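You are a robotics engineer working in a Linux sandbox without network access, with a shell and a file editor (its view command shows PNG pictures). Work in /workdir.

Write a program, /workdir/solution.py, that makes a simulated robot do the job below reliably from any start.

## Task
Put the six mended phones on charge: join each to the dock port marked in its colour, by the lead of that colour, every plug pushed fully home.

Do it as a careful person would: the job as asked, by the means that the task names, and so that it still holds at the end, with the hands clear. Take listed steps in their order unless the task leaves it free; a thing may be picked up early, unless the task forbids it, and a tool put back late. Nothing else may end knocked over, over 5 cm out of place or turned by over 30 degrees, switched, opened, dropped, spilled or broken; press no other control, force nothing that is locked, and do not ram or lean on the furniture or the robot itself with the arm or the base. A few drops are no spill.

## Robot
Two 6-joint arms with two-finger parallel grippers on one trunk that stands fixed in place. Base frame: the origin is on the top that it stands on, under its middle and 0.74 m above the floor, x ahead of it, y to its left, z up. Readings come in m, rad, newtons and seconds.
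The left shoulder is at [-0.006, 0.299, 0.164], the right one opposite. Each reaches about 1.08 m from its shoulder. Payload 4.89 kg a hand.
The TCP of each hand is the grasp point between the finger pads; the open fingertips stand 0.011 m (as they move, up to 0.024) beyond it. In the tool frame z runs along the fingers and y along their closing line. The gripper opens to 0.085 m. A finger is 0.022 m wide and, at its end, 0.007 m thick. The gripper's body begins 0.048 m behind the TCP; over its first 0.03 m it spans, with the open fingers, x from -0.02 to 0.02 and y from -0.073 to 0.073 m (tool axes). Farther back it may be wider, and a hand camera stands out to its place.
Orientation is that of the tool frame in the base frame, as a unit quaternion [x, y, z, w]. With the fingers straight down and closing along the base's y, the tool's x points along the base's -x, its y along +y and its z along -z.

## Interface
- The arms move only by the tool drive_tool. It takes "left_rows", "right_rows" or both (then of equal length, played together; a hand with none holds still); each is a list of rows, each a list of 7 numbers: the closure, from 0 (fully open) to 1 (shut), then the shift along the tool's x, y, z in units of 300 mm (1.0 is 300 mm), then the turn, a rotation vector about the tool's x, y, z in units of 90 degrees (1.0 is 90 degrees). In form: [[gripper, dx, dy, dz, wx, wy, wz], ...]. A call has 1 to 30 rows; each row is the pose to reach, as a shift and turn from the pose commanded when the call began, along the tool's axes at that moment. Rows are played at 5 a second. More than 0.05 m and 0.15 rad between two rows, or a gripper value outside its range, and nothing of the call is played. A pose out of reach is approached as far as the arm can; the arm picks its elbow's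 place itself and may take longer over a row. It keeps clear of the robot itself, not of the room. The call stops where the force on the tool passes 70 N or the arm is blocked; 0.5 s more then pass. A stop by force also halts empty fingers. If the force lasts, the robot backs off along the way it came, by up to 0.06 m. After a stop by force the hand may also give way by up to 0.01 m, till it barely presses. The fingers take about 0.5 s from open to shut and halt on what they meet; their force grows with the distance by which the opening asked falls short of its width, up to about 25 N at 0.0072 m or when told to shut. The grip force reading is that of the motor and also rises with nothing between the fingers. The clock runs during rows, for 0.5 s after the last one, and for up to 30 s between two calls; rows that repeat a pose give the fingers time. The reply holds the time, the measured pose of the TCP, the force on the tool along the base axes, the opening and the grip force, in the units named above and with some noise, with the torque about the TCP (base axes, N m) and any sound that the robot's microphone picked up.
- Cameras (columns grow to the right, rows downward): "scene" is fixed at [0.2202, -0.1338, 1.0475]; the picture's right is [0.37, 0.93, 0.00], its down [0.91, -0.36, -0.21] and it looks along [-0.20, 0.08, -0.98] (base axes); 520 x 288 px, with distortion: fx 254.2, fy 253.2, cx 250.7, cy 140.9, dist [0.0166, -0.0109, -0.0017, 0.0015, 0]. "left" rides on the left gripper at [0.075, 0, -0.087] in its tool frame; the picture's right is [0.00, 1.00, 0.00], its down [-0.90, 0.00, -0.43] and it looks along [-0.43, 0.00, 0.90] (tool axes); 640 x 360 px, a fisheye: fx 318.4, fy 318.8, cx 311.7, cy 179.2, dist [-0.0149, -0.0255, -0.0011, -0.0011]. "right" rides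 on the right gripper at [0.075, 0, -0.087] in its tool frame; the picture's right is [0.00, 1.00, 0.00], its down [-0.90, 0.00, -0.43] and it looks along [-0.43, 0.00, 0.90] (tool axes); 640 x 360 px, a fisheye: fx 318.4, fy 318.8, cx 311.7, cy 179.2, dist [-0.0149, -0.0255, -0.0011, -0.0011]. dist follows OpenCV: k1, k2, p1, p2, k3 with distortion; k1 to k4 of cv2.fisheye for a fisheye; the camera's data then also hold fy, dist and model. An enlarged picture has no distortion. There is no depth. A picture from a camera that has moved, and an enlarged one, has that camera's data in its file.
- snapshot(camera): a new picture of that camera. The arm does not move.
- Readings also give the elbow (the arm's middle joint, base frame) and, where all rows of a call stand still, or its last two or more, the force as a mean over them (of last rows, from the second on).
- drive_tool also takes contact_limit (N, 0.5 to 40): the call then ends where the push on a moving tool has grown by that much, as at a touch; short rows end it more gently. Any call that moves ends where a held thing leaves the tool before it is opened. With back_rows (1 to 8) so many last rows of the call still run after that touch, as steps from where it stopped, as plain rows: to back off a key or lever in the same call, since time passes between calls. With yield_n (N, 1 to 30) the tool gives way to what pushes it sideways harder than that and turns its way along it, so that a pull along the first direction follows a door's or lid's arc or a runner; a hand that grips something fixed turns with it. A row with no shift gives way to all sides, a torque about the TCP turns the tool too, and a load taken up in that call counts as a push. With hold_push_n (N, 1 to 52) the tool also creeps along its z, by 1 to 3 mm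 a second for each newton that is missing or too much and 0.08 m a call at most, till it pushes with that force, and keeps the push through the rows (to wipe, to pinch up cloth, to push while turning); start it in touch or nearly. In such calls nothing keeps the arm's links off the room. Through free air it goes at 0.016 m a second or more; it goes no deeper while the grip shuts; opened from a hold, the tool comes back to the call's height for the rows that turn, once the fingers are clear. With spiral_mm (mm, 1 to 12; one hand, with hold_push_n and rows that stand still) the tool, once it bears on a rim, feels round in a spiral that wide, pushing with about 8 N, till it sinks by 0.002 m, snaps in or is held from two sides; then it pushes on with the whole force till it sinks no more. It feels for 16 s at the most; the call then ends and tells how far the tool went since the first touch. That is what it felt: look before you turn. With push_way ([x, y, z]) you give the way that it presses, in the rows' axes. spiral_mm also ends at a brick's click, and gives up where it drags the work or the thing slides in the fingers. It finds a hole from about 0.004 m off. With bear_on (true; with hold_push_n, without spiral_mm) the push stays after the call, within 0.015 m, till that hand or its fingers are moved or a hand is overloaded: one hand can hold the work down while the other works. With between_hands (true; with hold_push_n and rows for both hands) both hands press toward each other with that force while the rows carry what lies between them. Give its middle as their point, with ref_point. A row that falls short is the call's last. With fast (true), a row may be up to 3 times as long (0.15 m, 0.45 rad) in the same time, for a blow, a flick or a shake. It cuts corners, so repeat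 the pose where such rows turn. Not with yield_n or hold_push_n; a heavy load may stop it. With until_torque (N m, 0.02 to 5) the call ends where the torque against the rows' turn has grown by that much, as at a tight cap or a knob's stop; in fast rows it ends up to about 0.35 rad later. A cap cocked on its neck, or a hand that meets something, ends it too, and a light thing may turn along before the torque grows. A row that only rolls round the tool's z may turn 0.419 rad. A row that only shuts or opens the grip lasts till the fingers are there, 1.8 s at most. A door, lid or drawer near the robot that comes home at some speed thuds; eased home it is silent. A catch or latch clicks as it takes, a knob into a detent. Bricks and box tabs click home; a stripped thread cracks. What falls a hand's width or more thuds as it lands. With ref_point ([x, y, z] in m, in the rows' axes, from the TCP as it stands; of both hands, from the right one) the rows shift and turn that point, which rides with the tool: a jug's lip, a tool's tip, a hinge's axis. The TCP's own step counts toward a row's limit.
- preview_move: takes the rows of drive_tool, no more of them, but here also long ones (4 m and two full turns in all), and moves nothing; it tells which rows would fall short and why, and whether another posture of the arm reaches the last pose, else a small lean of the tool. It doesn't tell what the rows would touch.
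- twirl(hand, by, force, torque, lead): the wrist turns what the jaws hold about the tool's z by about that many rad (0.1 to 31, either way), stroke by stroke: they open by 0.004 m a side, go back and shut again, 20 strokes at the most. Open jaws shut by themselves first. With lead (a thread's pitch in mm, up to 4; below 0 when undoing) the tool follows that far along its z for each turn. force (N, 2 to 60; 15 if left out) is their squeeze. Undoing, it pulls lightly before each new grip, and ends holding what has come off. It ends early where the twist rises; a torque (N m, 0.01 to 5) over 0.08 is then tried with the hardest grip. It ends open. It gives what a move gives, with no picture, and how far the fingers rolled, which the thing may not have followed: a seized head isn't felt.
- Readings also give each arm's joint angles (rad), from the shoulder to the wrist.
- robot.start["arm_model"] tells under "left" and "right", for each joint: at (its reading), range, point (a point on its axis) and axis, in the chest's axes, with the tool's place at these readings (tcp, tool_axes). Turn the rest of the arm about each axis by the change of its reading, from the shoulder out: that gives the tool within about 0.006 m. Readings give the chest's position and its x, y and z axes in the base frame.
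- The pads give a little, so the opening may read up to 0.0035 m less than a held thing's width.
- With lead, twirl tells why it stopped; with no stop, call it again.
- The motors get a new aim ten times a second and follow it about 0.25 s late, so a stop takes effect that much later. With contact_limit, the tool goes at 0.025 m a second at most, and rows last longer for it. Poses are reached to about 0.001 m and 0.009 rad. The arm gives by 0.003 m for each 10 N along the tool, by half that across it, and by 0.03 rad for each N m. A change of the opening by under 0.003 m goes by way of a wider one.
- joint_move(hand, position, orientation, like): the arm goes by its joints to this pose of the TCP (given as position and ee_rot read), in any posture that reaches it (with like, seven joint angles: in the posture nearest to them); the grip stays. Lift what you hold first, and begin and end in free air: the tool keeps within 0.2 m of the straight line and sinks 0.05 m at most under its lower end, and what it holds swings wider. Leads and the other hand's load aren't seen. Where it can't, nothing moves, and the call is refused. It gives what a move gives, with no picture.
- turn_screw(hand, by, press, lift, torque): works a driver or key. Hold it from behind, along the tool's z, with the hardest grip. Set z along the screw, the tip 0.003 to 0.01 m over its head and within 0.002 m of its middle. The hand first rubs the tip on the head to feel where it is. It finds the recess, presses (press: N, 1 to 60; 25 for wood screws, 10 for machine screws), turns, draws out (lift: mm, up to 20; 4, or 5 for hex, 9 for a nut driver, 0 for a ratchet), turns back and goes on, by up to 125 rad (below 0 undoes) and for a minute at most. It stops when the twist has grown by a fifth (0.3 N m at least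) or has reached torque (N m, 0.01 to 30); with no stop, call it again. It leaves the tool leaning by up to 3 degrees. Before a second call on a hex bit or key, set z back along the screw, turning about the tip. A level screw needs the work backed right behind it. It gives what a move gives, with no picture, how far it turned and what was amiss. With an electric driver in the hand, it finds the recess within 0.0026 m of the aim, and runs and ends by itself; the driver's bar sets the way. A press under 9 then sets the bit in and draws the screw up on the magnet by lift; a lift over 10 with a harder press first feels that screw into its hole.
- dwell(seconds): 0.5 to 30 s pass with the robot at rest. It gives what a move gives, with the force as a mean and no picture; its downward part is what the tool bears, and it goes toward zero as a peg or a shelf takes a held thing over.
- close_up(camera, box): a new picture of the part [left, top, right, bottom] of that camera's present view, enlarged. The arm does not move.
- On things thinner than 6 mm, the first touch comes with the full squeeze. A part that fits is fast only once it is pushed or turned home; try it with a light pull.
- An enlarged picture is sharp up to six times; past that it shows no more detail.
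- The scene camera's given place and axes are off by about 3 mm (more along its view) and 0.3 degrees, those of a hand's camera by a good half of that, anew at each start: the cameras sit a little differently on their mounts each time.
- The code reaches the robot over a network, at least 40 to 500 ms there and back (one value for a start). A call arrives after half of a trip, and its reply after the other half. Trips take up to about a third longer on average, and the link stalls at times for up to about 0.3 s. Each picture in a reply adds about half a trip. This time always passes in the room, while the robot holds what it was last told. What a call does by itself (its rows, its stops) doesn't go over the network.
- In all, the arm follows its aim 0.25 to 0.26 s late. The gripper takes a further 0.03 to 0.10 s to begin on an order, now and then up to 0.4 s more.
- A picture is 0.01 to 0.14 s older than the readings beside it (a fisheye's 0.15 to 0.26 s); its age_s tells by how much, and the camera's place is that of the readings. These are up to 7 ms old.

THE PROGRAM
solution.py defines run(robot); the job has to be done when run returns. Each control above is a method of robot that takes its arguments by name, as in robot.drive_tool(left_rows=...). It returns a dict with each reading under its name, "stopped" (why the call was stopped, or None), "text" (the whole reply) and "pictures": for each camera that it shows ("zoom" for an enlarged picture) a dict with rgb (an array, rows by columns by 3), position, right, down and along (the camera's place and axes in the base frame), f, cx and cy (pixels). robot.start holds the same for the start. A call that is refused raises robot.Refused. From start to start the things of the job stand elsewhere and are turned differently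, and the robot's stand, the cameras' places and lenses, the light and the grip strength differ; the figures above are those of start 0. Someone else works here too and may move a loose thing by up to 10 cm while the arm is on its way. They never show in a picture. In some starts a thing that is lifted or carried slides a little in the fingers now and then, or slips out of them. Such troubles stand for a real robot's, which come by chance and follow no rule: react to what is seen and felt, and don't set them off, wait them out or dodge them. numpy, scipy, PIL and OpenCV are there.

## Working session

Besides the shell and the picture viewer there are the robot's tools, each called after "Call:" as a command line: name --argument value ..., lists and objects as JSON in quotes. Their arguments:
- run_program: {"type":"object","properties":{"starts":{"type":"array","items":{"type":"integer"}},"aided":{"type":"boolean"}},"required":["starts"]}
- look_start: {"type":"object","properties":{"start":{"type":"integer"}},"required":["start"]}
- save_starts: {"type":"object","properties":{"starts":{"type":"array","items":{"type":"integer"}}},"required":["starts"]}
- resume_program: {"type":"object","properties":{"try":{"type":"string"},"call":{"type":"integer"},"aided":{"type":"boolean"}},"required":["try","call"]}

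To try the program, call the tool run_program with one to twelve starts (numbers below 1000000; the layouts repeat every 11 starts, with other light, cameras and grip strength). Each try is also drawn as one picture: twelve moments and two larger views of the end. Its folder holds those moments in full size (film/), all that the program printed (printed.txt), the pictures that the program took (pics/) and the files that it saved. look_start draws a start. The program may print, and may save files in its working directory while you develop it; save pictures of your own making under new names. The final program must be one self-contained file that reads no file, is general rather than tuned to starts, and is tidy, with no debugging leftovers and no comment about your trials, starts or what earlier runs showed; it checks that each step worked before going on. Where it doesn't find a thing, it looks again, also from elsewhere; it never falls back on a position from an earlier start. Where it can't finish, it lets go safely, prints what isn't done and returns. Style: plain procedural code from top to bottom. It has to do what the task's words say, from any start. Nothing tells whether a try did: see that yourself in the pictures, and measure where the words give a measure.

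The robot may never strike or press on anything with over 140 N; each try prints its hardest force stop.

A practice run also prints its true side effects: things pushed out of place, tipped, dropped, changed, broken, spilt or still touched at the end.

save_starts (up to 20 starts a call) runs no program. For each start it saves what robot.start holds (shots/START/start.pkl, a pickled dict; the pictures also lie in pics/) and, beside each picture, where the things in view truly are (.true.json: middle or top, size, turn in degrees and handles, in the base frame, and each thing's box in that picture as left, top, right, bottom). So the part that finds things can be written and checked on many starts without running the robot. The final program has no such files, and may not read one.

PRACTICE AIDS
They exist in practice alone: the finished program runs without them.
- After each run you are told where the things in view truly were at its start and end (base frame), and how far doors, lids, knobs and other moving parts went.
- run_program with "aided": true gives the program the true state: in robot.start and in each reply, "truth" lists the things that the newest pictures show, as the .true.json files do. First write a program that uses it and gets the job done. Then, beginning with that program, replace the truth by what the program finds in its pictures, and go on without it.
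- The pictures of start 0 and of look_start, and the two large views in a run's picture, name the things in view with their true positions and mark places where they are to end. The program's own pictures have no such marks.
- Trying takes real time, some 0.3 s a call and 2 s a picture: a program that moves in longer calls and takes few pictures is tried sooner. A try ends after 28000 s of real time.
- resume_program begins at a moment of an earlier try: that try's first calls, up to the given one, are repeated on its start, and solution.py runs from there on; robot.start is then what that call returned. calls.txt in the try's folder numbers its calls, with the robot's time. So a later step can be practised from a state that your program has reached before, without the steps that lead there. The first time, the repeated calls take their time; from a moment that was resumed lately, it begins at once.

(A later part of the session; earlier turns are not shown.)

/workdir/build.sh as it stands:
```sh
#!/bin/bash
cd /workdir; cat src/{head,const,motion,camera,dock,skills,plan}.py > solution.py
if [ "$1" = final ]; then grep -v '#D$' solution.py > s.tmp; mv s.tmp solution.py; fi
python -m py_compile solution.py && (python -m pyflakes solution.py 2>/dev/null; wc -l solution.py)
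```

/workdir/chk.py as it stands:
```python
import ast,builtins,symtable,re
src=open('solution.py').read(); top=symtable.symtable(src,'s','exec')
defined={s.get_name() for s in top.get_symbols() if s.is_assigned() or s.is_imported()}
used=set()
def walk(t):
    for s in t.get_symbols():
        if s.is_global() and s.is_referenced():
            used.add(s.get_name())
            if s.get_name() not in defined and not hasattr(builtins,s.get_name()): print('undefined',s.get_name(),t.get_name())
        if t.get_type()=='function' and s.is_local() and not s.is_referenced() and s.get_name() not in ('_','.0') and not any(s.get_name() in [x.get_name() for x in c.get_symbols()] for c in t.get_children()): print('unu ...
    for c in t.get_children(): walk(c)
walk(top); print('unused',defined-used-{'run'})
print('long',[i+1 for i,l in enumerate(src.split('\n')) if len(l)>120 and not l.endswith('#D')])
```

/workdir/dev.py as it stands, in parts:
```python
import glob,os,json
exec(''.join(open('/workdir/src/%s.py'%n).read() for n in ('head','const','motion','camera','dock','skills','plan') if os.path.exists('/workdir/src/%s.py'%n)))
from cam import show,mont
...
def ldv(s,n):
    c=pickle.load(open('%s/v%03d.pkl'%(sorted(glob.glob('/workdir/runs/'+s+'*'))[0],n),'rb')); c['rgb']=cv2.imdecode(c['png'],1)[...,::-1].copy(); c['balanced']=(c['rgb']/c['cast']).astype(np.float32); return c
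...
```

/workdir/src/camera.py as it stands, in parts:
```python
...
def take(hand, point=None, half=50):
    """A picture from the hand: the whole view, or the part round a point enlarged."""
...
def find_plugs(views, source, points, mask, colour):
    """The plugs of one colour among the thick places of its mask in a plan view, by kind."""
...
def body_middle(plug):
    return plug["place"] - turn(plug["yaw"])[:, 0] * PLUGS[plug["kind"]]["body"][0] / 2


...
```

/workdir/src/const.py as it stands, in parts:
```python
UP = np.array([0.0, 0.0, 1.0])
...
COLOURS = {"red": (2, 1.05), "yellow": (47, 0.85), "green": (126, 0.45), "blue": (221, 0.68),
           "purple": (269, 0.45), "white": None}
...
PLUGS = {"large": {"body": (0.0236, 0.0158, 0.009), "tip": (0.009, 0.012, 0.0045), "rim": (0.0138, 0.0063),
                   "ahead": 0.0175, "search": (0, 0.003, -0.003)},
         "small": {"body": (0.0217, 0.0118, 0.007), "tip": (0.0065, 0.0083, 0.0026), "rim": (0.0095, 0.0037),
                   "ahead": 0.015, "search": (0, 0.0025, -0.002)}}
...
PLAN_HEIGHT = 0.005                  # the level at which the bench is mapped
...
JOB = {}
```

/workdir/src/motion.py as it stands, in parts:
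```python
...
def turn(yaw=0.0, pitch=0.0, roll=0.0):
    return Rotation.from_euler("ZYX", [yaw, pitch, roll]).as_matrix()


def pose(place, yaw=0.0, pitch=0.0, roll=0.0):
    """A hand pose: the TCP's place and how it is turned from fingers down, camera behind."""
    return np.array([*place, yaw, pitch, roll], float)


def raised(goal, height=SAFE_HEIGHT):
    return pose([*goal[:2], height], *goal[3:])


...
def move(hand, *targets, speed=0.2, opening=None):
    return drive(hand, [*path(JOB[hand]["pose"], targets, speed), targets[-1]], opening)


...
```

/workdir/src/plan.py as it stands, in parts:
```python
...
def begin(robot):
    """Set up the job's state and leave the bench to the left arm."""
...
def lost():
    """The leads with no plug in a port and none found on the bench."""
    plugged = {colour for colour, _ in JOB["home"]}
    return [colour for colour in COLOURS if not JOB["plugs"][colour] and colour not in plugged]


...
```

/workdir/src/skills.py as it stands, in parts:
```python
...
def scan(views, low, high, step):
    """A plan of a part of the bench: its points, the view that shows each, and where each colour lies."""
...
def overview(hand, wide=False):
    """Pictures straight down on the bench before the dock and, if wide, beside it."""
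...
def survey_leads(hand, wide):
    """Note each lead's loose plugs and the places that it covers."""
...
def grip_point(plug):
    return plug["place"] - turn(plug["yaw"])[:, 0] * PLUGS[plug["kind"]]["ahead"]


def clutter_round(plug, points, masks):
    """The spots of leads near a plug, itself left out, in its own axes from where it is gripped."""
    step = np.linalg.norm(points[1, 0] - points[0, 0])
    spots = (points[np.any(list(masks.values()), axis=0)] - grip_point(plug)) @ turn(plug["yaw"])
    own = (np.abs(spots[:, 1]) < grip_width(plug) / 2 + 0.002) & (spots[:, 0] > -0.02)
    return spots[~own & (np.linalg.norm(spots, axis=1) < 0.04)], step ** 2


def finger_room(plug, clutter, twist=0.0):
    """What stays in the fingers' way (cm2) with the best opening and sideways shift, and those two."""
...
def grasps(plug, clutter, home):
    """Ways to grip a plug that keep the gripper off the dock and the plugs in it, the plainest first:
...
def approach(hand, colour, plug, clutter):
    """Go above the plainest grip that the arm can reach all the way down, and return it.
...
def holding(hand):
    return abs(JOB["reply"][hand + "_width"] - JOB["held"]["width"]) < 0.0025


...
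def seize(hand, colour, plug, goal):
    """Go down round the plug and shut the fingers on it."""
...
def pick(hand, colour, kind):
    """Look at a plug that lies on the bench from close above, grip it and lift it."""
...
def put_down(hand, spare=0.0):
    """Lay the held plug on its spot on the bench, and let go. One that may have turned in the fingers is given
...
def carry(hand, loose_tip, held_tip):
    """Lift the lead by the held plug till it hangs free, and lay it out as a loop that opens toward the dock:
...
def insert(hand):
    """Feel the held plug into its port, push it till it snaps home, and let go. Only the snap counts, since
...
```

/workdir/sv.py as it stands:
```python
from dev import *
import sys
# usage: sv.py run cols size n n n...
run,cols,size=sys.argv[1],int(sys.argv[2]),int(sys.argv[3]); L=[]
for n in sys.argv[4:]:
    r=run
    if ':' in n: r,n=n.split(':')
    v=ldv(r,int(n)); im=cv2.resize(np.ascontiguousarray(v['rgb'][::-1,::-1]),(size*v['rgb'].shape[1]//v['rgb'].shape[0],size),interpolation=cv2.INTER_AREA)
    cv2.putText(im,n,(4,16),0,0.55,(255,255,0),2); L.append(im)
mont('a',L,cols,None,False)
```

View /workdir/v/a.png

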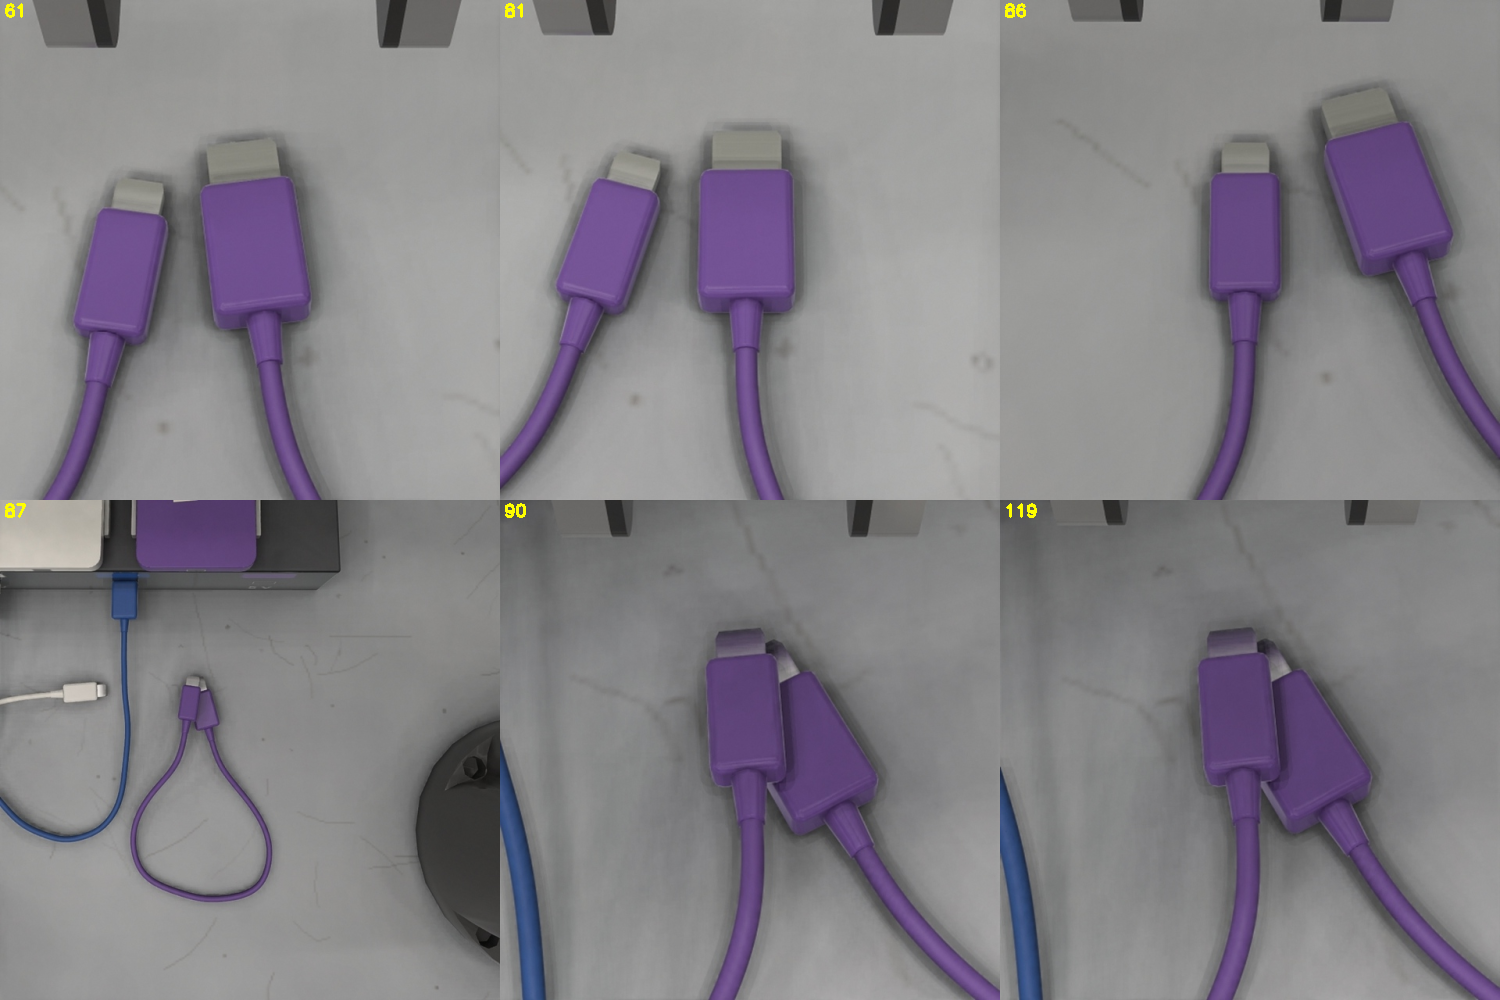

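```bash
cd /workdir && cat > t20.py <<'E'
from dev import *
import re,sys
log=lambda *a:0
JOB.update(home=set(),ends={'left':.3,'right':-.3})
for d in sorted(glob.glob('runs/'+sys.argv[1]+'*')):
    L=open(d+'/log.txt').read().split('\n'); aside={}; out=[]
    for i,l in enumerate(L):
        if l.startswith('    view'): v=int(l.split()[1])
        if l.startswith('DONE'):
            m=re.findall(r"'(\w+)'",l)
            if m[3]=='aside': aside[m[1]]=m[0][0]+m[2][0]
            elif m[2]=='small' and 'pushed' not in L[i-3]: out.append('%s loose by small v%d'%(m[1],v))
        if l.startswith('  look') and l.split()[1] in aside:
            c=l.split()[1]; g=np.array([float(x) for x in re.search(r'\[(.*?)\]',l)[1].split()])/1000
            V=ldv(d[5:],v); P,S,M=scan([V],g[:2]-.06,g[:2]+.06,0.0005); f=find_plugs([V],S,P,M[c],c)
            if len(f)==2: out.append('%s %s d=%s yaw %d %d'%(c,aside[c],np.round((body_middle(f['small'])-body_middle(f['large']))[:2]*1000).tolist(),np.degrees(f['large']['yaw']),np.degrees(f['small']['yaw'])))
            else: out.append('%s %s one'%(c,aside[c]))
            del aside[c]
    print(d[5:],' | '.join(out))
E
python t20.py '02[67]'
```

```text
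       white {'large': [([0.357, 0.373], 0.97, 0)], 'small': [([0.358, 0.376], 0.63, 0), ([0.359, 0.406], 0.84, 0)]}
       blue {'large': [([0.353, -0.417], 0.85, 0), ([0.355, -0.373], 0.4, 0), ([0.352, -0.377], 0.38, 2)], 'small': [([0.354, -0.419], 0.42, 0), ([0.356, -0.375], 0.56, 0), ([0.354, -0.378], 0.46, 2)]}
026_start44 white ll d=[2.0, 36.0] yaw 4 -6 | blue rl d=[4.0, 42.0] yaw 3 2
       white {'large': [([0.355, 0.374], 0.96, 0), ([0.357, 0.409], 0.46, 2)], 'small': [([0.356, 0.376], 0.62, 0), ([0.355, 0.41], 0.59, 0), ([0.358, 0.409], 0.49, 2)]}
       blue {'large': [([0.359, -0.415], 0.85, 0), ([0.359, -0.382], 0.37, 0)], 'small': [([0.36, -0.418], 0.41, 0), ([0.36, -0.384], 0.83, 0)]}
026_start45 white ll d=[1.0, 38.0] yaw 5 -1 | blue rl d=[2.0, 32.0] yaw 6 0
       red {'large': [([0.359, -0.519], 0.84, 0), ([0.362, -0.491], 0.37, 0)], 'small': [([0.36, -0.521], 0.43, 0), ([0.363, -0.494], 0.83, 0)]}
       purple {'large': [([0.355, 0.373], 0.84, 0), ([0.354, 0.411], 0.38, 2)], 'small': [([0.356, 0.371], 0.42, 0), ([0.358, 0.413], 0.6, 0), ([0.356, 0.41], 0.47, 2)]}
       blue {'large': [([0.358, -0.415], 0.84, 0)], 'small': [([0.359, -0.418], 0.41, 0)]}
026_start46 red rl d=[5.0, 27.0] yaw 5 -4 | purple ll d=[4.0, 40.0] yaw 4 0 | blue rl one
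       white {'large': [([0.352, 0.373], 0.97, 0), ([0.357, 0.411], 0.46, 2)], 'small': [([0.353, 0.376], 0.62, 0), ([0.355, 0.412], 0.6, 0), ([0.358, 0.41], 0.4, 2)]}
       blue {'large': [([0.36, -0.416], 0.84, 0), ([0.357, -0.374], 0.41, 0), ([0.354, -0.379], 0.39, 2)], 'small': [([0.361, -0.413], 0.43, 0), ([0.357, -0.377], 0.59, 0), ([0.356, -0.38], 0.46, 2)]}
026_start47 white ll d=[3.0, 39.0] yaw 4 1 | blue rl d=[-2.0, 40.0] yaw 6 2
       white {'large': [([0.354, 0.372], 0.95, 0), ([0.36, 0.41], 0.44, 2)], 'small': [([0.355, 0.375], 0.62, 0), ([0.358, 0.41], 0.58, 0), ([0.356, 0.408], 0.41, 2)]}
       blue {'large': [([0.358, -0.416], 0.86, 0), ([0.355, -0.377], 0.36, 0)], 'small': [([0.358, -0.419], 0.43, 0), ([0.357, -0.38], 0.77, 0)]}
026_start48 white ll d=[4.0, 39.0] yaw 4 0 | blue rl d=[0.0, 37.0] yaw 5 1
       white {'large': [([0.356, 0.376], 0.94, 0), ([0.359, 0.417], 0.53, 0)], 'small': [([0.357, 0.379], 0.58, 0), ([0.356, 0.414], 0.77, 0)]}
       blue {'large': [([0.355, -0.418], 0.85, 0), ([0.358, -0.386], 0.37, 0)], 'small': [([0.356, -0.421], 0.41, 0), ([0.359, -0.388], 0.83, 0)]}
026_start49 white ll d=[1.0, 38.0] yaw 4 -2 | blue rl d=[5.0, 31.0] yaw 3 -3
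       purple {'large': [([0.354, 0.374], 0.84, 0)], 'small': [([0.354, 0.371], 0.42, 0), ([0.357, 0.413], 0.41, 0), ([0.355, 0.41], 0.39, 2)]}
       blue {'large': [([0.358, -0.418], 0.86, 0), ([0.357, -0.382], 0.37, 0)], 'small': [([0.358, -0.421], 0.41, 0), ([0.359, -0.379], 0.83, 0)]}
026_start50 purple ll one | blue rl d=[2.0, 40.0] yaw 4 0
       blue {'large': [([0.357, -0.415], 0.84, 0)], 'small': [([0.358, -0.418], 0.41, 0)]}
       purple {'large': [([0.354, 0.374], 0.87, 0), ([0.35, 0.409], 0.38, 0)], 'small': [([0.355, 0.372], 0.44, 0), ([0.352, 0.407], 0.85, 0)]}
026_start51 white loose by small v63 | blue rl one | purple ll d=[-1.0, 33.0] yaw 4 0
       purple {'large': [([0.354, 0.372], 0.85, 0), ([0.355, 0.411], 0.36, 2)], 'small': [([0.355, 0.369], 0.41, 0), ([0.359, 0.413], 0.57, 0), ([0.357, 0.41], 0.45, 2)]}
       blue {'large': [([0.359, -0.416], 0.85, 0)], 'small': [([0.36, -0.419], 0.42, 0)]}
026_start52 purple ll d=[6.0, 41.0] yaw 4 0 | blue rl one
       purple {'large': [([0.351, 0.373], 0.83, 0), ([0.352, 0.411], 0.37, 0), ([0.349, 0.407], 0.44, 2)], 'small': [([0.352, 0.37], 0.4, 0), ([0.353, 0.408], 0.68, 0), ([0.351, 0.406], 0.46, 2)]}
       blue {'large': [([0.359, -0.417], 0.83, 0)], 'small': [([0.36, -0.42], 0.41, 0), ([0.358, -0.375], 0.49, 0), ([0.356, -0.378], 0.39, 2)]}
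026_start53 purple ll d=[3.0, 37.0] yaw 5 0 | blue rl one
       white {'large': [([0.352, 0.372], 0.96, 0), ([0.355, 0.408], 0.49, 2)], 'small': [([0.353, 0.375], 0.62, 0), ([0.353, 0.41], 0.7, 0), ([0.351, 0.407], 0.5, 2)]}
       blue {'large': [([0.361, -0.416], 0.86, 0), ([0.354, -0.384], 0.37, 0)], 'small': [([0.362, -0.413], 0.44, 0), ([0.355, -0.386], 0.84, 0)]}
026_start54 white ll d=[2.0, 39.0] yaw 5 1 | blue rl d=[-5.0, 31.0] yaw 5 0
       white {'large': [([0.353, 0.373], 0.97, 0), ([0.357, 0.409], 0.45, 2)], 'small': [([0.353, 0.375], 0.63, 0), ([0.355, 0.409], 0.59, 0), ([0.354, 0.407], 0.5, 2)]}
       blue {'large': [([0.357, -0.417], 0.86, 0), ([0.356, -0.385], 0.37, 0)], 'small': [([0.358, -0.42], 0.43, 0), ([0.357, -0.382], 0.83, 0)]}
027_start55 white ll d=[2.0, 39.0] yaw 4 -4 | blue rl d=[1.0, 36.0] yaw 5 0
       white {'large': [([0.357, 0.372], 0.98, 0)], 'small': [([0.358, 0.375], 0.63, 0), ([0.356, 0.4], 0.97, 0)]}
       blue {'large': [([0.357, -0.416], 0.83, 0), ([0.355, -0.385], 0.37, 0)], 'small': [([0.358, -0.419], 0.41, 0), ([0.356, -0.387], 0.82, 0)]}
027_start56 white ll d=[-0.0, 29.0] yaw 7 -2 | blue rl d=[-0.0, 30.0] yaw 6 -1
       red {'large': [([0.359, -0.521], 0.84, 0), ([0.361, -0.485], 0.37, 0)], 'small': [([0.36, -0.524], 0.41, 0), ([0.362, -0.488], 0.83, 0)]}
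       purple {'large': [([0.352, 0.373], 0.83, 0), ([0.354, 0.412], 0.37, 0), ([0.351, 0.408], 0.43, 2)], 'small': [([0.352, 0.376], 0.44, 0), ([0.355, 0.41], 0.66, 0), ([0.353, 0.407], 0.47, 2)]}
       blue {'large': [([0.358, -0.415], 0.84, 0), ([0.357, -0.377], 0.37, 0)], 'small': [([0.359, -0.418], 0.41, 0), ([0.358, -0.379], 0.78, 0)]}
027_start57 red rl d=[4.0, 35.0] yaw 7 -3 | purple ll d=[4.0, 38.0] yaw 5 0 | blue rl d=[1.0, 37.0] yaw 5 1
       white {'large': [([0.355, 0.373], 0.95, 0)], 'small': [([0.356, 0.376], 0.62, 0), ([0.356, 0.4], 0.94, 0)]}
       blue {'large': [([0.357, -0.416], 0.84, 0), ([0.355, -0.378], 0.37, 0)], 'small': [([0.357, -0.419], 0.42, 0), ([0.357, -0.38], 0.74, 0)]}
027_start58 white ll d=[2.0, 29.0] yaw 5 -4 | blue rl d=[1.0, 37.0] yaw 5 0
       white {'large': [([0.356, 0.376], 0.96, 0)], 'small': [([0.356, 0.373], 0.59, 0), ([0.356, 0.409], 0.84, 0)]}
       blue {'large': [([0.359, -0.416], 0.84, 0), ([0.357, -0.379], 0.37, 0), ([0.354, -0.383], 0.47, 2)], 'small': [([0.36, -0.419], 0.41, 0), ([0.358, -0.382], 0.72, 0), ([0.356, -0.384], 0.46, 2)]}
027_start59 white ll d=[2.0, 35.0] yaw 5 0 | blue rl d=[0.0, 35.0] yaw 4 0
       white {'large': [([0.356, 0.372], 0.95, 0)], 'small': [([0.356, 0.375], 0.61, 0), ([0.358, 0.401], 0.95, 0)]}
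       blue {'large': [([0.355, -0.416], 0.83, 0), ([0.352, -0.383], 0.36, 0)], 'small': [([0.355, -0.419], 0.42, 0), ([0.354, -0.38], 0.84, 0)]}
027_start60 white ll d=[3.0, 31.0] yaw 4 -4 | blue rl d=[-0.0, 37.0] yaw 5 2
       white {'large': [([0.358, 0.378], 0.96, 0), ([0.366, 0.415], 0.43, 0)], 'small': [([0.359, 0.381], 0.61, 0), ([0.362, 0.412], 0.98, 0)]}
       blue {'large': [([0.354, -0.416], 0.84, 0)], 'small': [([0.355, -0.418], 0.42, 0), ([0.367, -0.379], 0.51, 0), ([0.365, -0.382], 0.38, 2)]}
027_start61 white ll d=[4.0, 35.0] yaw 4 -2 | blue rl d=[14.0, 38.0] yaw 2 -3
       purple {'large': [([0.353, 0.374], 0.84, 0), ([0.347, 0.39], 0.39, 0)], 'small': [([0.354, 0.377], 0.43, 0), ([0.349, 0.393], 0.85, 0)]}
       blue {'large': [([0.356, -0.416], 0.84, 0), ([0.355, -0.375], 0.4, 0), ([0.352, -0.38], 0.39, 2)], 'small': [([0.357, -0.419], 0.41, 0), ([0.356, -0.378], 0.59, 0), ([0.354, -0.381], 0.46, 2)]}
027_start62 white loose by small v55 | purple ll d=[-4.0, 22.0] yaw 7 -9 | blue rl d=[1.0, 39.0] yaw 5 1 | purple loose by small v86
       purple {'large': [([0.354, 0.374], 0.83, 0), ([0.357, 0.414], 0.4, 0), ([0.354, 0.41], 0.39, 2)], 'small': [([0.354, 0.371], 0.4, 0), ([0.358, 0.411], 0.61, 0), ([0.356, 0.409], 0.46, 2)]}
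       blue {'large': [([0.359, -0.416], 0.85, 0), ([0.353, -0.38], 0.45, 2)], 'small': [([0.36, -0.419], 0.42, 0), ([0.357, -0.379], 0.69, 0), ([0.355, -0.382], 0.46, 2)]}
027_start63 purple ll d=[5.0, 39.0] yaw 6 0 | blue rl d=[-1.0, 38.0] yaw 5 1
       purple {'large': [([0.354, 0.373], 0.84, 0), ([0.36, 0.41], 0.35, 0)], 'small': [([0.354, 0.376], 0.43, 0), ([0.361, 0.407], 0.81, 0)]}
       blue {'large': [([0.356, -0.417], 0.85, 0), ([0.356, -0.377], 0.41, 0), ([0.353, -0.382], 0.39, 2)], 'small': [([0.357, -0.42], 0.42, 0), ([0.357, -0.38], 0.59, 0), ([0.355, -0.383], 0.46, 2)]}
027_start64 purple ll d=[8.0, 36.0] yaw 11 -1 | blue rl d=[1.0, 38.0] yaw 4 0
       white {'large': [([0.353, 0.375], 0.97, 0), ([0.356, 0.407], 0.52, 2)], 'small': [([0.354, 0.372], 0.58, 0), ([0.355, 0.407], 0.72, 0), ([0.358, 0.406], 0.5, 2)]}
       blue {'large': [([0.361, -0.416], 0.85, 0), ([0.355, -0.386], 0.38, 0)], 'small': [([0.362, -0.419], 0.42, 0), ([0.356, -0.388], 0.84, 0)]}
027_start65 white ll d=[3.0, 34.0] yaw 5 -4 | blue rl d=[-4.0, 29.0] yaw 4 -2
       white {'large': [([0.354, 0.374], 0.96, 0), ([0.361, 0.408], 0.42, 0)], 'small': [([0.355, 0.376], 0.61, 0), ([0.357, 0.405], 0.97, 0)]}
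       blue {'large': [([0.354, -0.416], 0.84, 0), ([0.352, -0.381], 0.36, 2)], 'small': [([0.355, -0.419], 0.43, 0), ([0.356, -0.379], 0.56, 0), ([0.354, -0.382], 0.45, 2)]}
027_start66 white ll d=[4.0, 33.0] yaw 3 -7 | blue rl d=[3.0, 38.0] yaw 5 1
```

```bash
cd /workdir && cat > t21.py <<'E'
import glob,re
for d in sorted(glob.glob('runs/02[0-9]*')):
    try: L=open(d+'/log.txt').read().split('\n')
    except: continue
    for i,l in enumerate(L):
        if l.startswith('DONE') and "'small'" in l and 'pushed' not in L[i-3] and 'aside' not in l:
            c=l.split("'")[3]; hov=[re.search(r'\[.*?\]',x)[0] for x in L[i-12:i] if '0.328 ]' in x]
            nxt=next((x for x in L[i:] if x.startswith('  lead '+c)),'')
            print(d[5:],hov,re.search(r'\[.*?\]',L[i-1])[0],nxt[:150])
E
python t21.py; python sv.py 027_start62 3 500 56 57 58 026_start51:64 026_start51:65 026_start51:66 >/dev/null
```

```text
023_start18 ['[ 0.2159 -0.0813  0.328 ]'] [ 0.139  -0.0612  0.128 ]   lead white [('large', [140.0, -91.0], 10, 0, np.float64(0.84), np.float64(0.0)), ('small', [142.0, -59.0], -4, 0, np.float64(0.92), np.float64(0.0))
024_start29 ['[ 0.2167 -0.0814  0.328 ]'] [ 0.1388 -0.0607  0.128 ]   lead white [('large', [141.0, -88.0], 10, 0, np.float64(0.88), np.float64(0.0)), ('small', [142.0, -58.0], -5, 0, np.float64(0.94), np.float64(0.0))
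025_start38 ['[0.2152 0.0405 0.328 ]'] [0.1355 0.0609 0.128 ]   lead green [('large', [155.0, 34.0], 36, 0, np.float64(0.79), np.float64(0.01)), ('small', [142.0, 62.0], -3, 0, np.float64(0.76), np.float64(0.0))]
025_start38 ['[0.2152 0.0405 0.328 ]'] [0.1388 0.0614 0.128 ]   lead green [('large', [143.0, 28.0], 30, 0, np.float64(0.78), np.float64(0.0)), ('small', [141.0, 64.0], -11, 0, np.float64(0.78), np.float64(0.0))]
025_start38 ['[0.2152 0.0405 0.328 ]'] [0.1362 0.0602 0.128 ]   lead green [('large', [148.0, 24.0], 27, 0, np.float64(0.79), np.float64(0.0)), ('small', [140.0, 63.0], -12, 0, np.float64(0.77), np.float64(0.0))]
025_start38 ['[0.2152 0.0405 0.328 ]'] [0.1369 0.0609 0.128 ]   lead green [('large', [139.0, 39.0], 39, 0, np.float64(0.78), np.float64(0.01)), ('small', [140.0, 64.0], -15, 0, np.float64(0.75), np.float64(0.29)
025_start40 ['[ 0.2159 -0.0812  0.328 ]'] [ 0.1385 -0.0604  0.128 ]   lead white [('large', [140.0, -89.0], 9, 0, np.float64(0.92), np.float64(0.0)), ('small', [141.0, -57.0], -6, 0, np.float64(0.93), np.float64(0.0))]
025_start41 ['[ 0.2164 -0.0823  0.328 ]'] [ 0.1361 -0.0617  0.128 ]   lead white [('large', [141.0, -93.0], 12, 0, np.float64(0.82), np.float64(0.0)), ('small', [140.0, -59.0], -4, 0, np.float64(0.84), np.float64(0.0))
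026_start51 ['[ 0.2156 -0.0822  0.328 ]'] [ 0.1385 -0.0624  0.128 ]   lead white [('large', [140.0, -92.0], 9, 0, np.float64(0.93), np.float64(0.0)), ('small', [141.0, -61.0], -4, 0, np.float64(0.93), np.float64(0.0))]
027_start62 ['[ 0.2155 -0.0788  0.328 ]'] [ 0.1386 -0.0616  0.128 ]   lead white [('large', [141.0, -91.0], 7, 0, np.float64(0.89), np.float64(0.0)), ('small', [143.0, -60.0], -6, 0, np.float64(0.93), np.float64(0.0))]
027_start62 ['[ 0.2155 -0.2208  0.328 ]'] [ 0.1389 -0.2037  0.128 ]   lead purple [('small', [144.0, -201.0], -13, 0, np.float64(0.56), np.float64(1.92))] [-0.251 -0.165]
```

View /workdir/v/a.png

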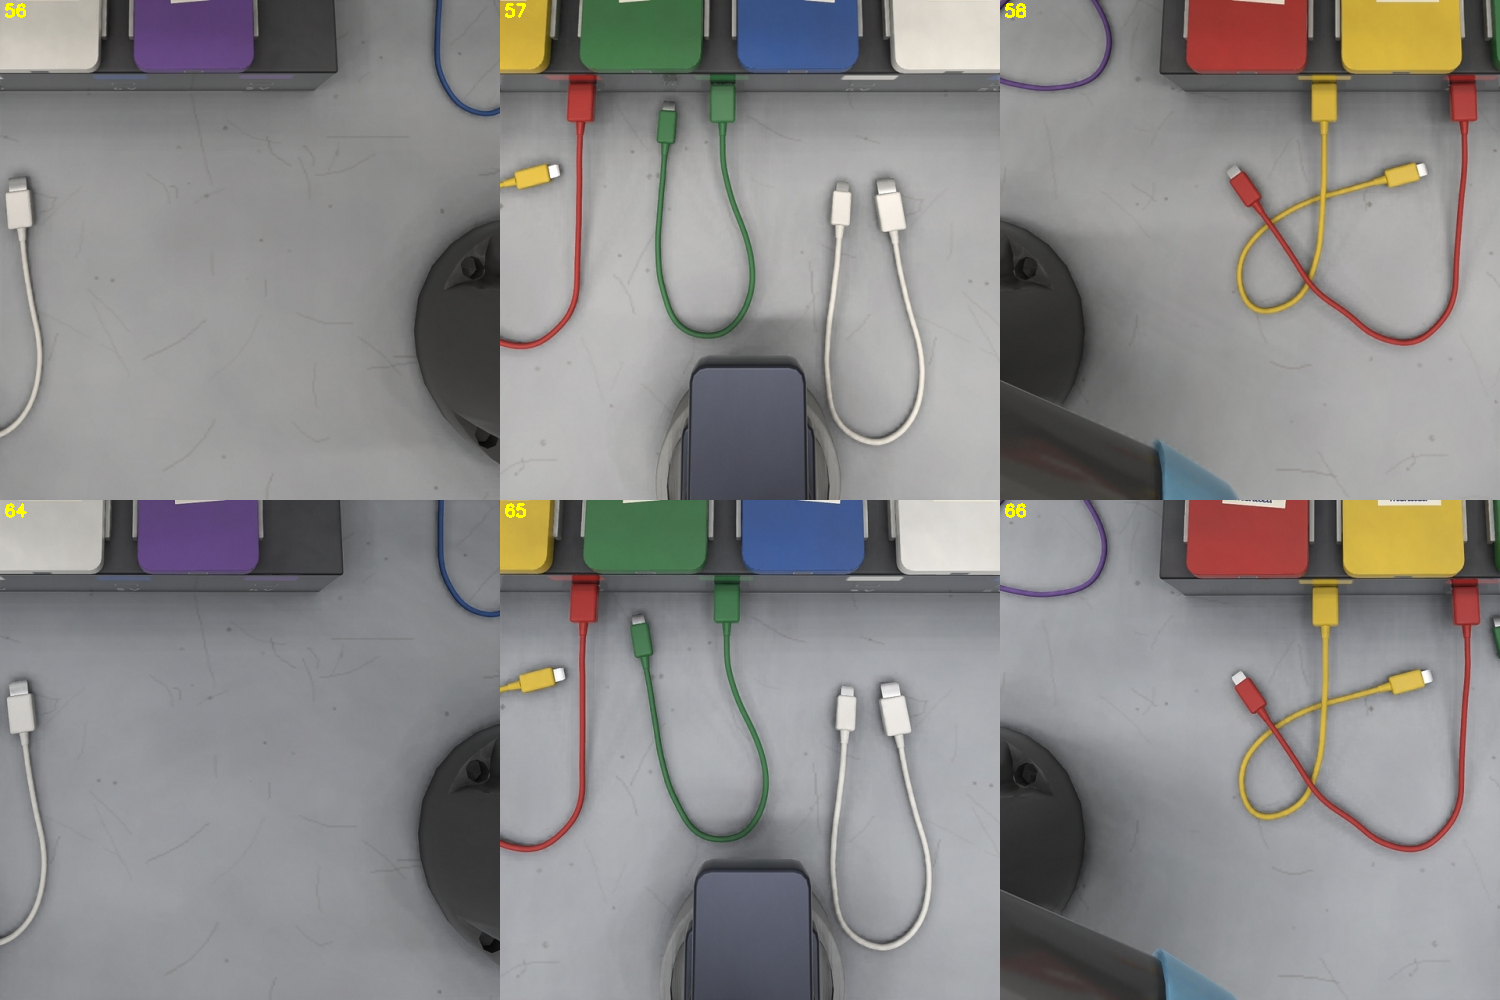

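```bash
cd /workdir && cp -r src src_027 && cat > ed.py <<'E'
def edit(name, *pairs):
    s=open('/workdir/src/%s.py'%name).read()
    for a,b in pairs:
        assert s.count(a)==1,(name,a,s.count(a))
        s=s.replace(a,b)
    open('/workdir/src/%s.py'%name,'w').write(s)
E
python - <<'E'
from ed import edit
edit('const',('''NO_CLUTTER =''','''SURE, UNSURE = 0.5, 0.3              # how well a plug's outline must match: as a rule, and as a last resort
NO_CLUTTER ='''))
edit('camera',('def find_plugs(views, source, points, mask, colour):','def find_plugs(views, source, points, mask, colour, least):'),
('if fit else 0.5 for','if fit else least for'))
edit('skills',('''def survey_leads(hand, wide):
    """Note each lead's loose plugs and the places that it covers."""
    views''','''def survey_leads(hand, missing=()):
    """Note each lead's loose plugs and the places that it covers. The search for missing leads goes wider, and
    also takes a plug that is partly hidden."""
    wide = bool(missing)
    views'''),
('''        plugs = find_plugs(views, source, points, masks[colour], colour)
''','''        plugs = find_plugs(views, source, points, masks[colour], colour, SURE)
        if not plugs and colour in missing:
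            plugs = find_plugs(views, source, points, masks[colour], colour, UNSURE)
'''),
('def find_near(view, colour, kind, guess, span):','def find_near(view, colour, kind, guess, span, least=SURE):'),
('masks[colour], colour).get(kind)','masks[colour], colour, least).get(kind)'),
('''    """Go down round the plug and shut the fingers on it."""
    if JOB.pop("slid", 0): goal = goal + pose(turn(goal[3])[:, 0] * 0.008); plug = dict(plug, place=plug["place"] + turn(goal[3])[:, 0] * 0.008); move(hand, raised(goal))  #D
''','''    """Go down round the plug and shut the fingers on it. Where they land on something, the plug is only taken
    to be laid elsewhere, and only once other tries at its lead have failed."""
'''),
('''    if short < 0.004:
''','''    tried = sum(count for pick, count in JOB["failures"].items() if pick[1] == colour)
    if short < (0.011 if tried > 1 and colour not in JOB["laid"] else 0.004):
'''),
('''"offset": offset, "pitch": -goal[4], "spot": (tip, goal[3])}''','''"offset": offset, "pitch": -goal[4], "spot": (tip, goal[3]),
                       "askew": plug["roll"] or short > 0.004}'''),
('''        for span in (0.04, 0.115):
            seen = find_near(take(hand, guess, int(span * 1500)), colour, kind, guess, span)''','''        for span, least in ((0.04, SURE), (0.115, SURE), (0.04, UNSURE)):
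            seen = find_near(take(hand, guess, int(span * 1500)), colour, kind, guess, span, least)'''),
('''        if grip and (colour, kind) in JOB.get("slide", []): JOB["slide"].remove((colour, kind)); JOB["slid"] = 1  #D
''',''))
edit('plan',('survey_leads(JOB["out"], False)','survey_leads(JOB["out"])'),('survey_leads(JOB["out"], True)','survey_leads(JOB["out"], lost())'),
('''(0.022 if JOB["held"]["kind"] == "small" else -0.022)
''','''(0.028 if JOB["held"]["kind"] == "small" else -0.025)
    if JOB.get("heap") and JOB["held"]["colour"] not in JOB["heap"]: JOB["heap"].append(JOB["held"]["colour"]); half = half / np.linalg.norm(half) * JOB["heap"][0]  #D
'''),
('if not plugging or JOB["held"]["roll"]:','if not plugging or JOB["held"]["askew"]:'),
('if JOB["held"]["roll"] or not insert(hand):','if JOB["held"]["askew"] or not insert(hand):'),
('''    begin(robot)
''','''    begin(robot)
    JOB["heap"] = [(0.008, 0.011, 0.014)[int(abs(robot.start["left_position"][0]) * 1e4) % 3]]; log("  note: heap", JOB["heap"])  #D
'''))
E
./build.sh; python chk.py | grep -v "unused local"; cat > t22.py <<'E'
from dev import *
JOB.update(home=set(),ends={'left':.3,'right':-.3})
for n in (90,119):
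    print(find_near(ldv('027_start62',n),'purple','small',np.array([.144,-.201,0]),0.04,UNSURE)[0])
E
python t22.py; grep -h "^       white" runs/02[67]*/log.txt | python -c "
import sys,re
c=0;n=0
for l in sys.stdin:
    s=[float(x) for x in re.findall(r'\], ([0-9.]+), ',l)]; n+=1
    if s and max(s)<0.5: c+=1; print(l.strip()[:150])
print(c,n)" | tail -8
```

```text
1336 solution.py
unused set()
long []
       purple {'large': [([0.15, -0.207], 0.48, 0), ([0.127, -0.216], 0.37, 2)], 'small': [([0.15, -0.211], 0.38, 0)]}
white {'large': [], 'small': [([0.099, 0.006], 0.36, 2)]}
white {'large': [([0.158, -0.148], 0.37, 2)], 'small': [([0.157, -0.143], 0.48, 0)]}
white {'large': [], 'small': [([0.064, 0.146], 0.36, 2)]}
3 304Traceback (most recent call last):
  File "/workdir/t22.py", line 4, in <module>
    print(find_near(ldv('027_start62',n),'purple','small',np.array([.144,-.201,0]),0.04,UNSURE)[0])
          ~~~~~~~~~~~~~~~~~~~~~~~~~~~~~~~~~~~~~~~~~~~~~~~~~~~~~~~~~~~~~~~~~~~~~~~~~~~~~~~~~~~~~^^^
TypeError: 'NoneType' object is not subscriptable
```

```bash
cd /workdir && rm -r src && cp -r src_027 src && python - <<'E'
from ed import edit
edit('const',('''
# The dock: heights''','''CABLE = 0.0036

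# The dock: heights'''),("port's middle that are tried in turn.","port's middle that are tried in turn; then the cable's thickness."))
edit('camera',('''    thick = ndimage.gaussian_filter(ndimage.distance_transform_edt(mask) * step, 0.002 / step)
''','''    thick = thickness(mask, step)
'''),
('def find_plugs(','''def thickness(mask, step):
    """About half the width of the mask at each place."""
    return ndimage.gaussian_filter(ndimage.distance_transform_edt(mask) * step, 0.002 / step)


def find_plugs('''))
edit('skills',('''def survey_leads(hand, wide):
    """Note each lead's loose plugs and the places that it covers."""
    views = overview(hand, wide)
''','''def cable_grip(points, masks, mask):
    """The freest piece of cable close to a lead's thickest place, given as a stand-in for its small plug."""
    heap, spots = points.reshape(-1, 3)[np.argmax(thickness(mask, 0.001))], points[mask]
    pieces = []
    for start in spots[np.abs(np.linalg.norm(spots - heap, axis=1) - 0.04) < 0.0005]:
        near = spots[np.linalg.norm(spots - start, axis=1) < 0.008]
        middle = near.mean(axis=0)
        spread, ways = np.linalg.eigh((near - middle).T @ (near - middle))
        if len(near) > 25 and spread[2] > 6 * spread[1]:
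            way = ways[:, 2] * np.sign(ways[:, 2] @ (heap - middle))
            place = middle + way * PLUGS["small"]["ahead"] + UP * (PLUGS["small"]["body"][2] / 2 - PLAN_HEIGHT)
            pieces.append({"kind": "small", "place": place, "yaw": np.arctan2(way[1], way[0]), "roll": 0, "cable": 1})
            pieces[-1]["round"] = clutter_round(pieces[-1], points, masks)
    pieces.sort(key=lambda piece: finger_room(piece, piece["round"])[0] + (not any(grasps(piece, NO_CLUTTER, JOB["home"]))))
    return {"small": pieces[0]} if pieces else {}


def survey_leads(hand, stray=()):
    """Note each lead's loose plugs and the places that it covers. Stray leads are also sought beside the dock,
    and are to be taken by the cable if their plugs can't be made out or gripped."""
    wide = bool(stray)
    views = overview(hand, wide)
'''),
('''        if wide or colour not in JOB["slots"].values():
''','''        if colour in stray and (not plugs or troubles(colour) > 2):
            plugs.update(cable_grip(points, masks, masks[colour] & (source >= 0)))
        if wide or colour not in JOB["slots"].values():
'''),
('''round(p["score"], 2), round(p["clutter"], 2))''','''round(p.get("score", -1), 2), round(p["clutter"], 2))'''),
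('''    return PLUGS[plug["kind"]]["body"][2 if plug["roll"] else 1]''','''    return CABLE if "cable" in plug else PLUGS[plug["kind"]]["body"][2 if plug["roll"] else 1]'''),
('''    if JOB.pop("slid", 0): goal = goal + pose(turn(goal[3])[:, 0] * 0.008); plug = dict(plug, place=plug["place"] + turn(goal[3])[:, 0] * 0.008); move(hand, raised(goal))  #D
''',''),
('''ahead, length = PLUGS[plug["kind"]]["ahead"], PLUGS''','''ahead, length = PLUGS[plug["kind"]]["ahead"] + 0.03 * ("cable" in plug), PLUGS'''),
('''    """Look at a plug that lies on the bench from close above, grip it and lift it."""
    plug = JOB["plugs"][colour][kind]
    grip = approach(hand, colour, plug, NO_CLUTTER)
    for _ in range(4):
        if not grip:
            return False
''','''    """Look at a plug that lies on the bench from close above, grip it and lift it."""
    plug = JOB["plugs"][colour][kind]
    grip = approach(hand, colour, plug, plug.get("round", NO_CLUTTER))
    settled = "cable" in plug
    if settled: log("  note: cable", np.round(grip_point(plug) * 1000), round(np.degrees(plug["yaw"]))); take(hand, grip_point(plug), 100)  #D
    for _ in range(4):
        if settled or not grip:
            break
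'''),
('''        if grip and (colour, kind) in JOB.get("slide", []): JOB["slide"].remove((colour, kind)); JOB["slid"] = 1  #D
        if grip and np.linalg.norm(body_middle(plug) - guess) < 0.015 and abs(grip[0][3] - seen_from[3]) < 0.5:
            lifted = raised(grip[0], grip[0][2] + 0.02)
            return seize(hand, colour, plug, grip[0]) and move(hand, lifted, speed=0.05) and holding(hand)
    return False
''','''        settled = grip and np.linalg.norm(body_middle(plug) - guess) < 0.015 and abs(grip[0][3] - seen_from[3]) < 0.5
    if not (grip and settled and seize(hand, colour, plug, grip[0])):
        return False
    return move(hand, raised(grip[0], grip[0][2] + 0.02), speed=0.05) and holding(hand)
'''),
('''def scan(views''','''def troubles(colour):
    """How many tries at this lead have failed."""
    return sum(count for pick, count in JOB["failures"].items() if pick[1] == colour)


def scan(views'''))
edit('plan',('''            survey_leads(JOB["out"], False)
            if lost():
                survey_leads(JOB["out"], True)
''','''            survey_leads(JOB["out"])
            if strays():
                survey_leads(JOB["out"], strays())
'''),
('''def lost():
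    """The leads with no plug in a port and none found on the bench."""
    plugged = {colour for colour, _ in JOB["home"]}
    return [colour for colour in COLOURS if not JOB["plugs"][colour] and colour not in plugged]
''','''def strays():
    """The leads with no plug in a port whose plugs aren't found on the bench, or keep giving trouble."""
    loose = set(COLOURS) - {colour for colour, _ in JOB["home"]}
    return [colour for colour in sorted(loose)
            if not JOB["plugs"][colour] or troubles(colour) > 2 and colour not in JOB["laid"]]
'''),
('"lost", lost(),','"lost", strays(),'),
('''(0.022 if JOB["held"]["kind"] == "small" else -0.022)
    if not carry(hand, middle - half, middle + half):
        return False
    put_down(hand)
''','''(0.028 if held["kind"] == "small" else -0.025)
    if JOB.get("heap") and held["colour"] not in JOB["heap"]: JOB["heap"].append(held["colour"]); half = half / np.linalg.norm(half) * JOB["heap"][0]  #D
    if not carry(hand, middle - half, middle + half):
        return False
    put_down(hand)
    if held["width"] == CABLE and JOB["lays"][held["colour"]] < 3:
        JOB["lays"][held["colour"]] += 1
        JOB["failures"] = {pick: count for pick, count in JOB["failures"].items() if pick[1] != held["colour"]}
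    elif held["width"] == CABLE:
        return False
'''),
('''    half = JOB["across"] * JOB["curl"] * ''','''    held = JOB["held"]
    half = JOB["across"] * JOB["curl"] * '''),
('''    begin(robot)
''','''    begin(robot)
    JOB["heap"] = [(0.008, 0.011, 0.014)[int(abs(robot.start["left_position"][0]) * 1e4) % 3]]; log("  note: heap", JOB["heap"])  #D
'''),('> 7: return','> 16: return'))
E
./build.sh; python chk.py | grep -v "unused local"; cat > t22.py <<'E'
from dev import *
JOB.update(home=set(),ends={'left':.306,'right':-.307},failures={})
views=[ldv('027_start62',n) for n in (91,92,93,94,95,96,97,98)][3:]
P,S,M=scan(views,(-0.035,-0.58),(0.45,0.58),0.001)
t0=time.time()
for c in COLOURS:
    p=cable_grip(P,M,M[c]&(S>=0)).get('small'); print(c,p and (grip_point(p),np.degrees(p['yaw']),finger_room(p,p['round'])),time.time()-t0)
E
python t22.py
```

```text
1369 solution.py
unused set()
long [721]
red (array([0.1675, 0.1102, 0.0035]), np.float64(3.104439497351045), (np.float64(0.0), np.float64(0.0116), -0.001)) 0.08425593376159668
yellow (array([0.1671, 0.1925, 0.0035]), np.float64(-0.6115151290448915), (np.float64(0.02000000000000004), np.float64(0.013600000000000001), 0.0)) 0.16423654556274414
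green (array([0.1667, 0.015 , 0.0035]), np.float64(11.770549641706381), (np.float64(0.0), np.float64(0.013600000000000001), 0.0)) 0.24588990211486816
blue (array([ 0.1684, -0.1578,  0.0035]), np.float64(3.796220940635851), (np.float64(0.0), np.float64(0.013600000000000001), 0.0)) 0.3151092529296875
purple (array([ 0.1049, -0.2217,  0.0035]), np.float64(29.002782034752), (np.float64(0.0), np.float64(0.013600000000000001), 0.0)) 0.4441390037536621
white (array([ 0.1677, -0.0768,  0.0035]), np.float64(-3.18951901768245), (np.float64(0.0), np.float64(0.013600000000000001), 0.0)) 0.5177958011627197
```

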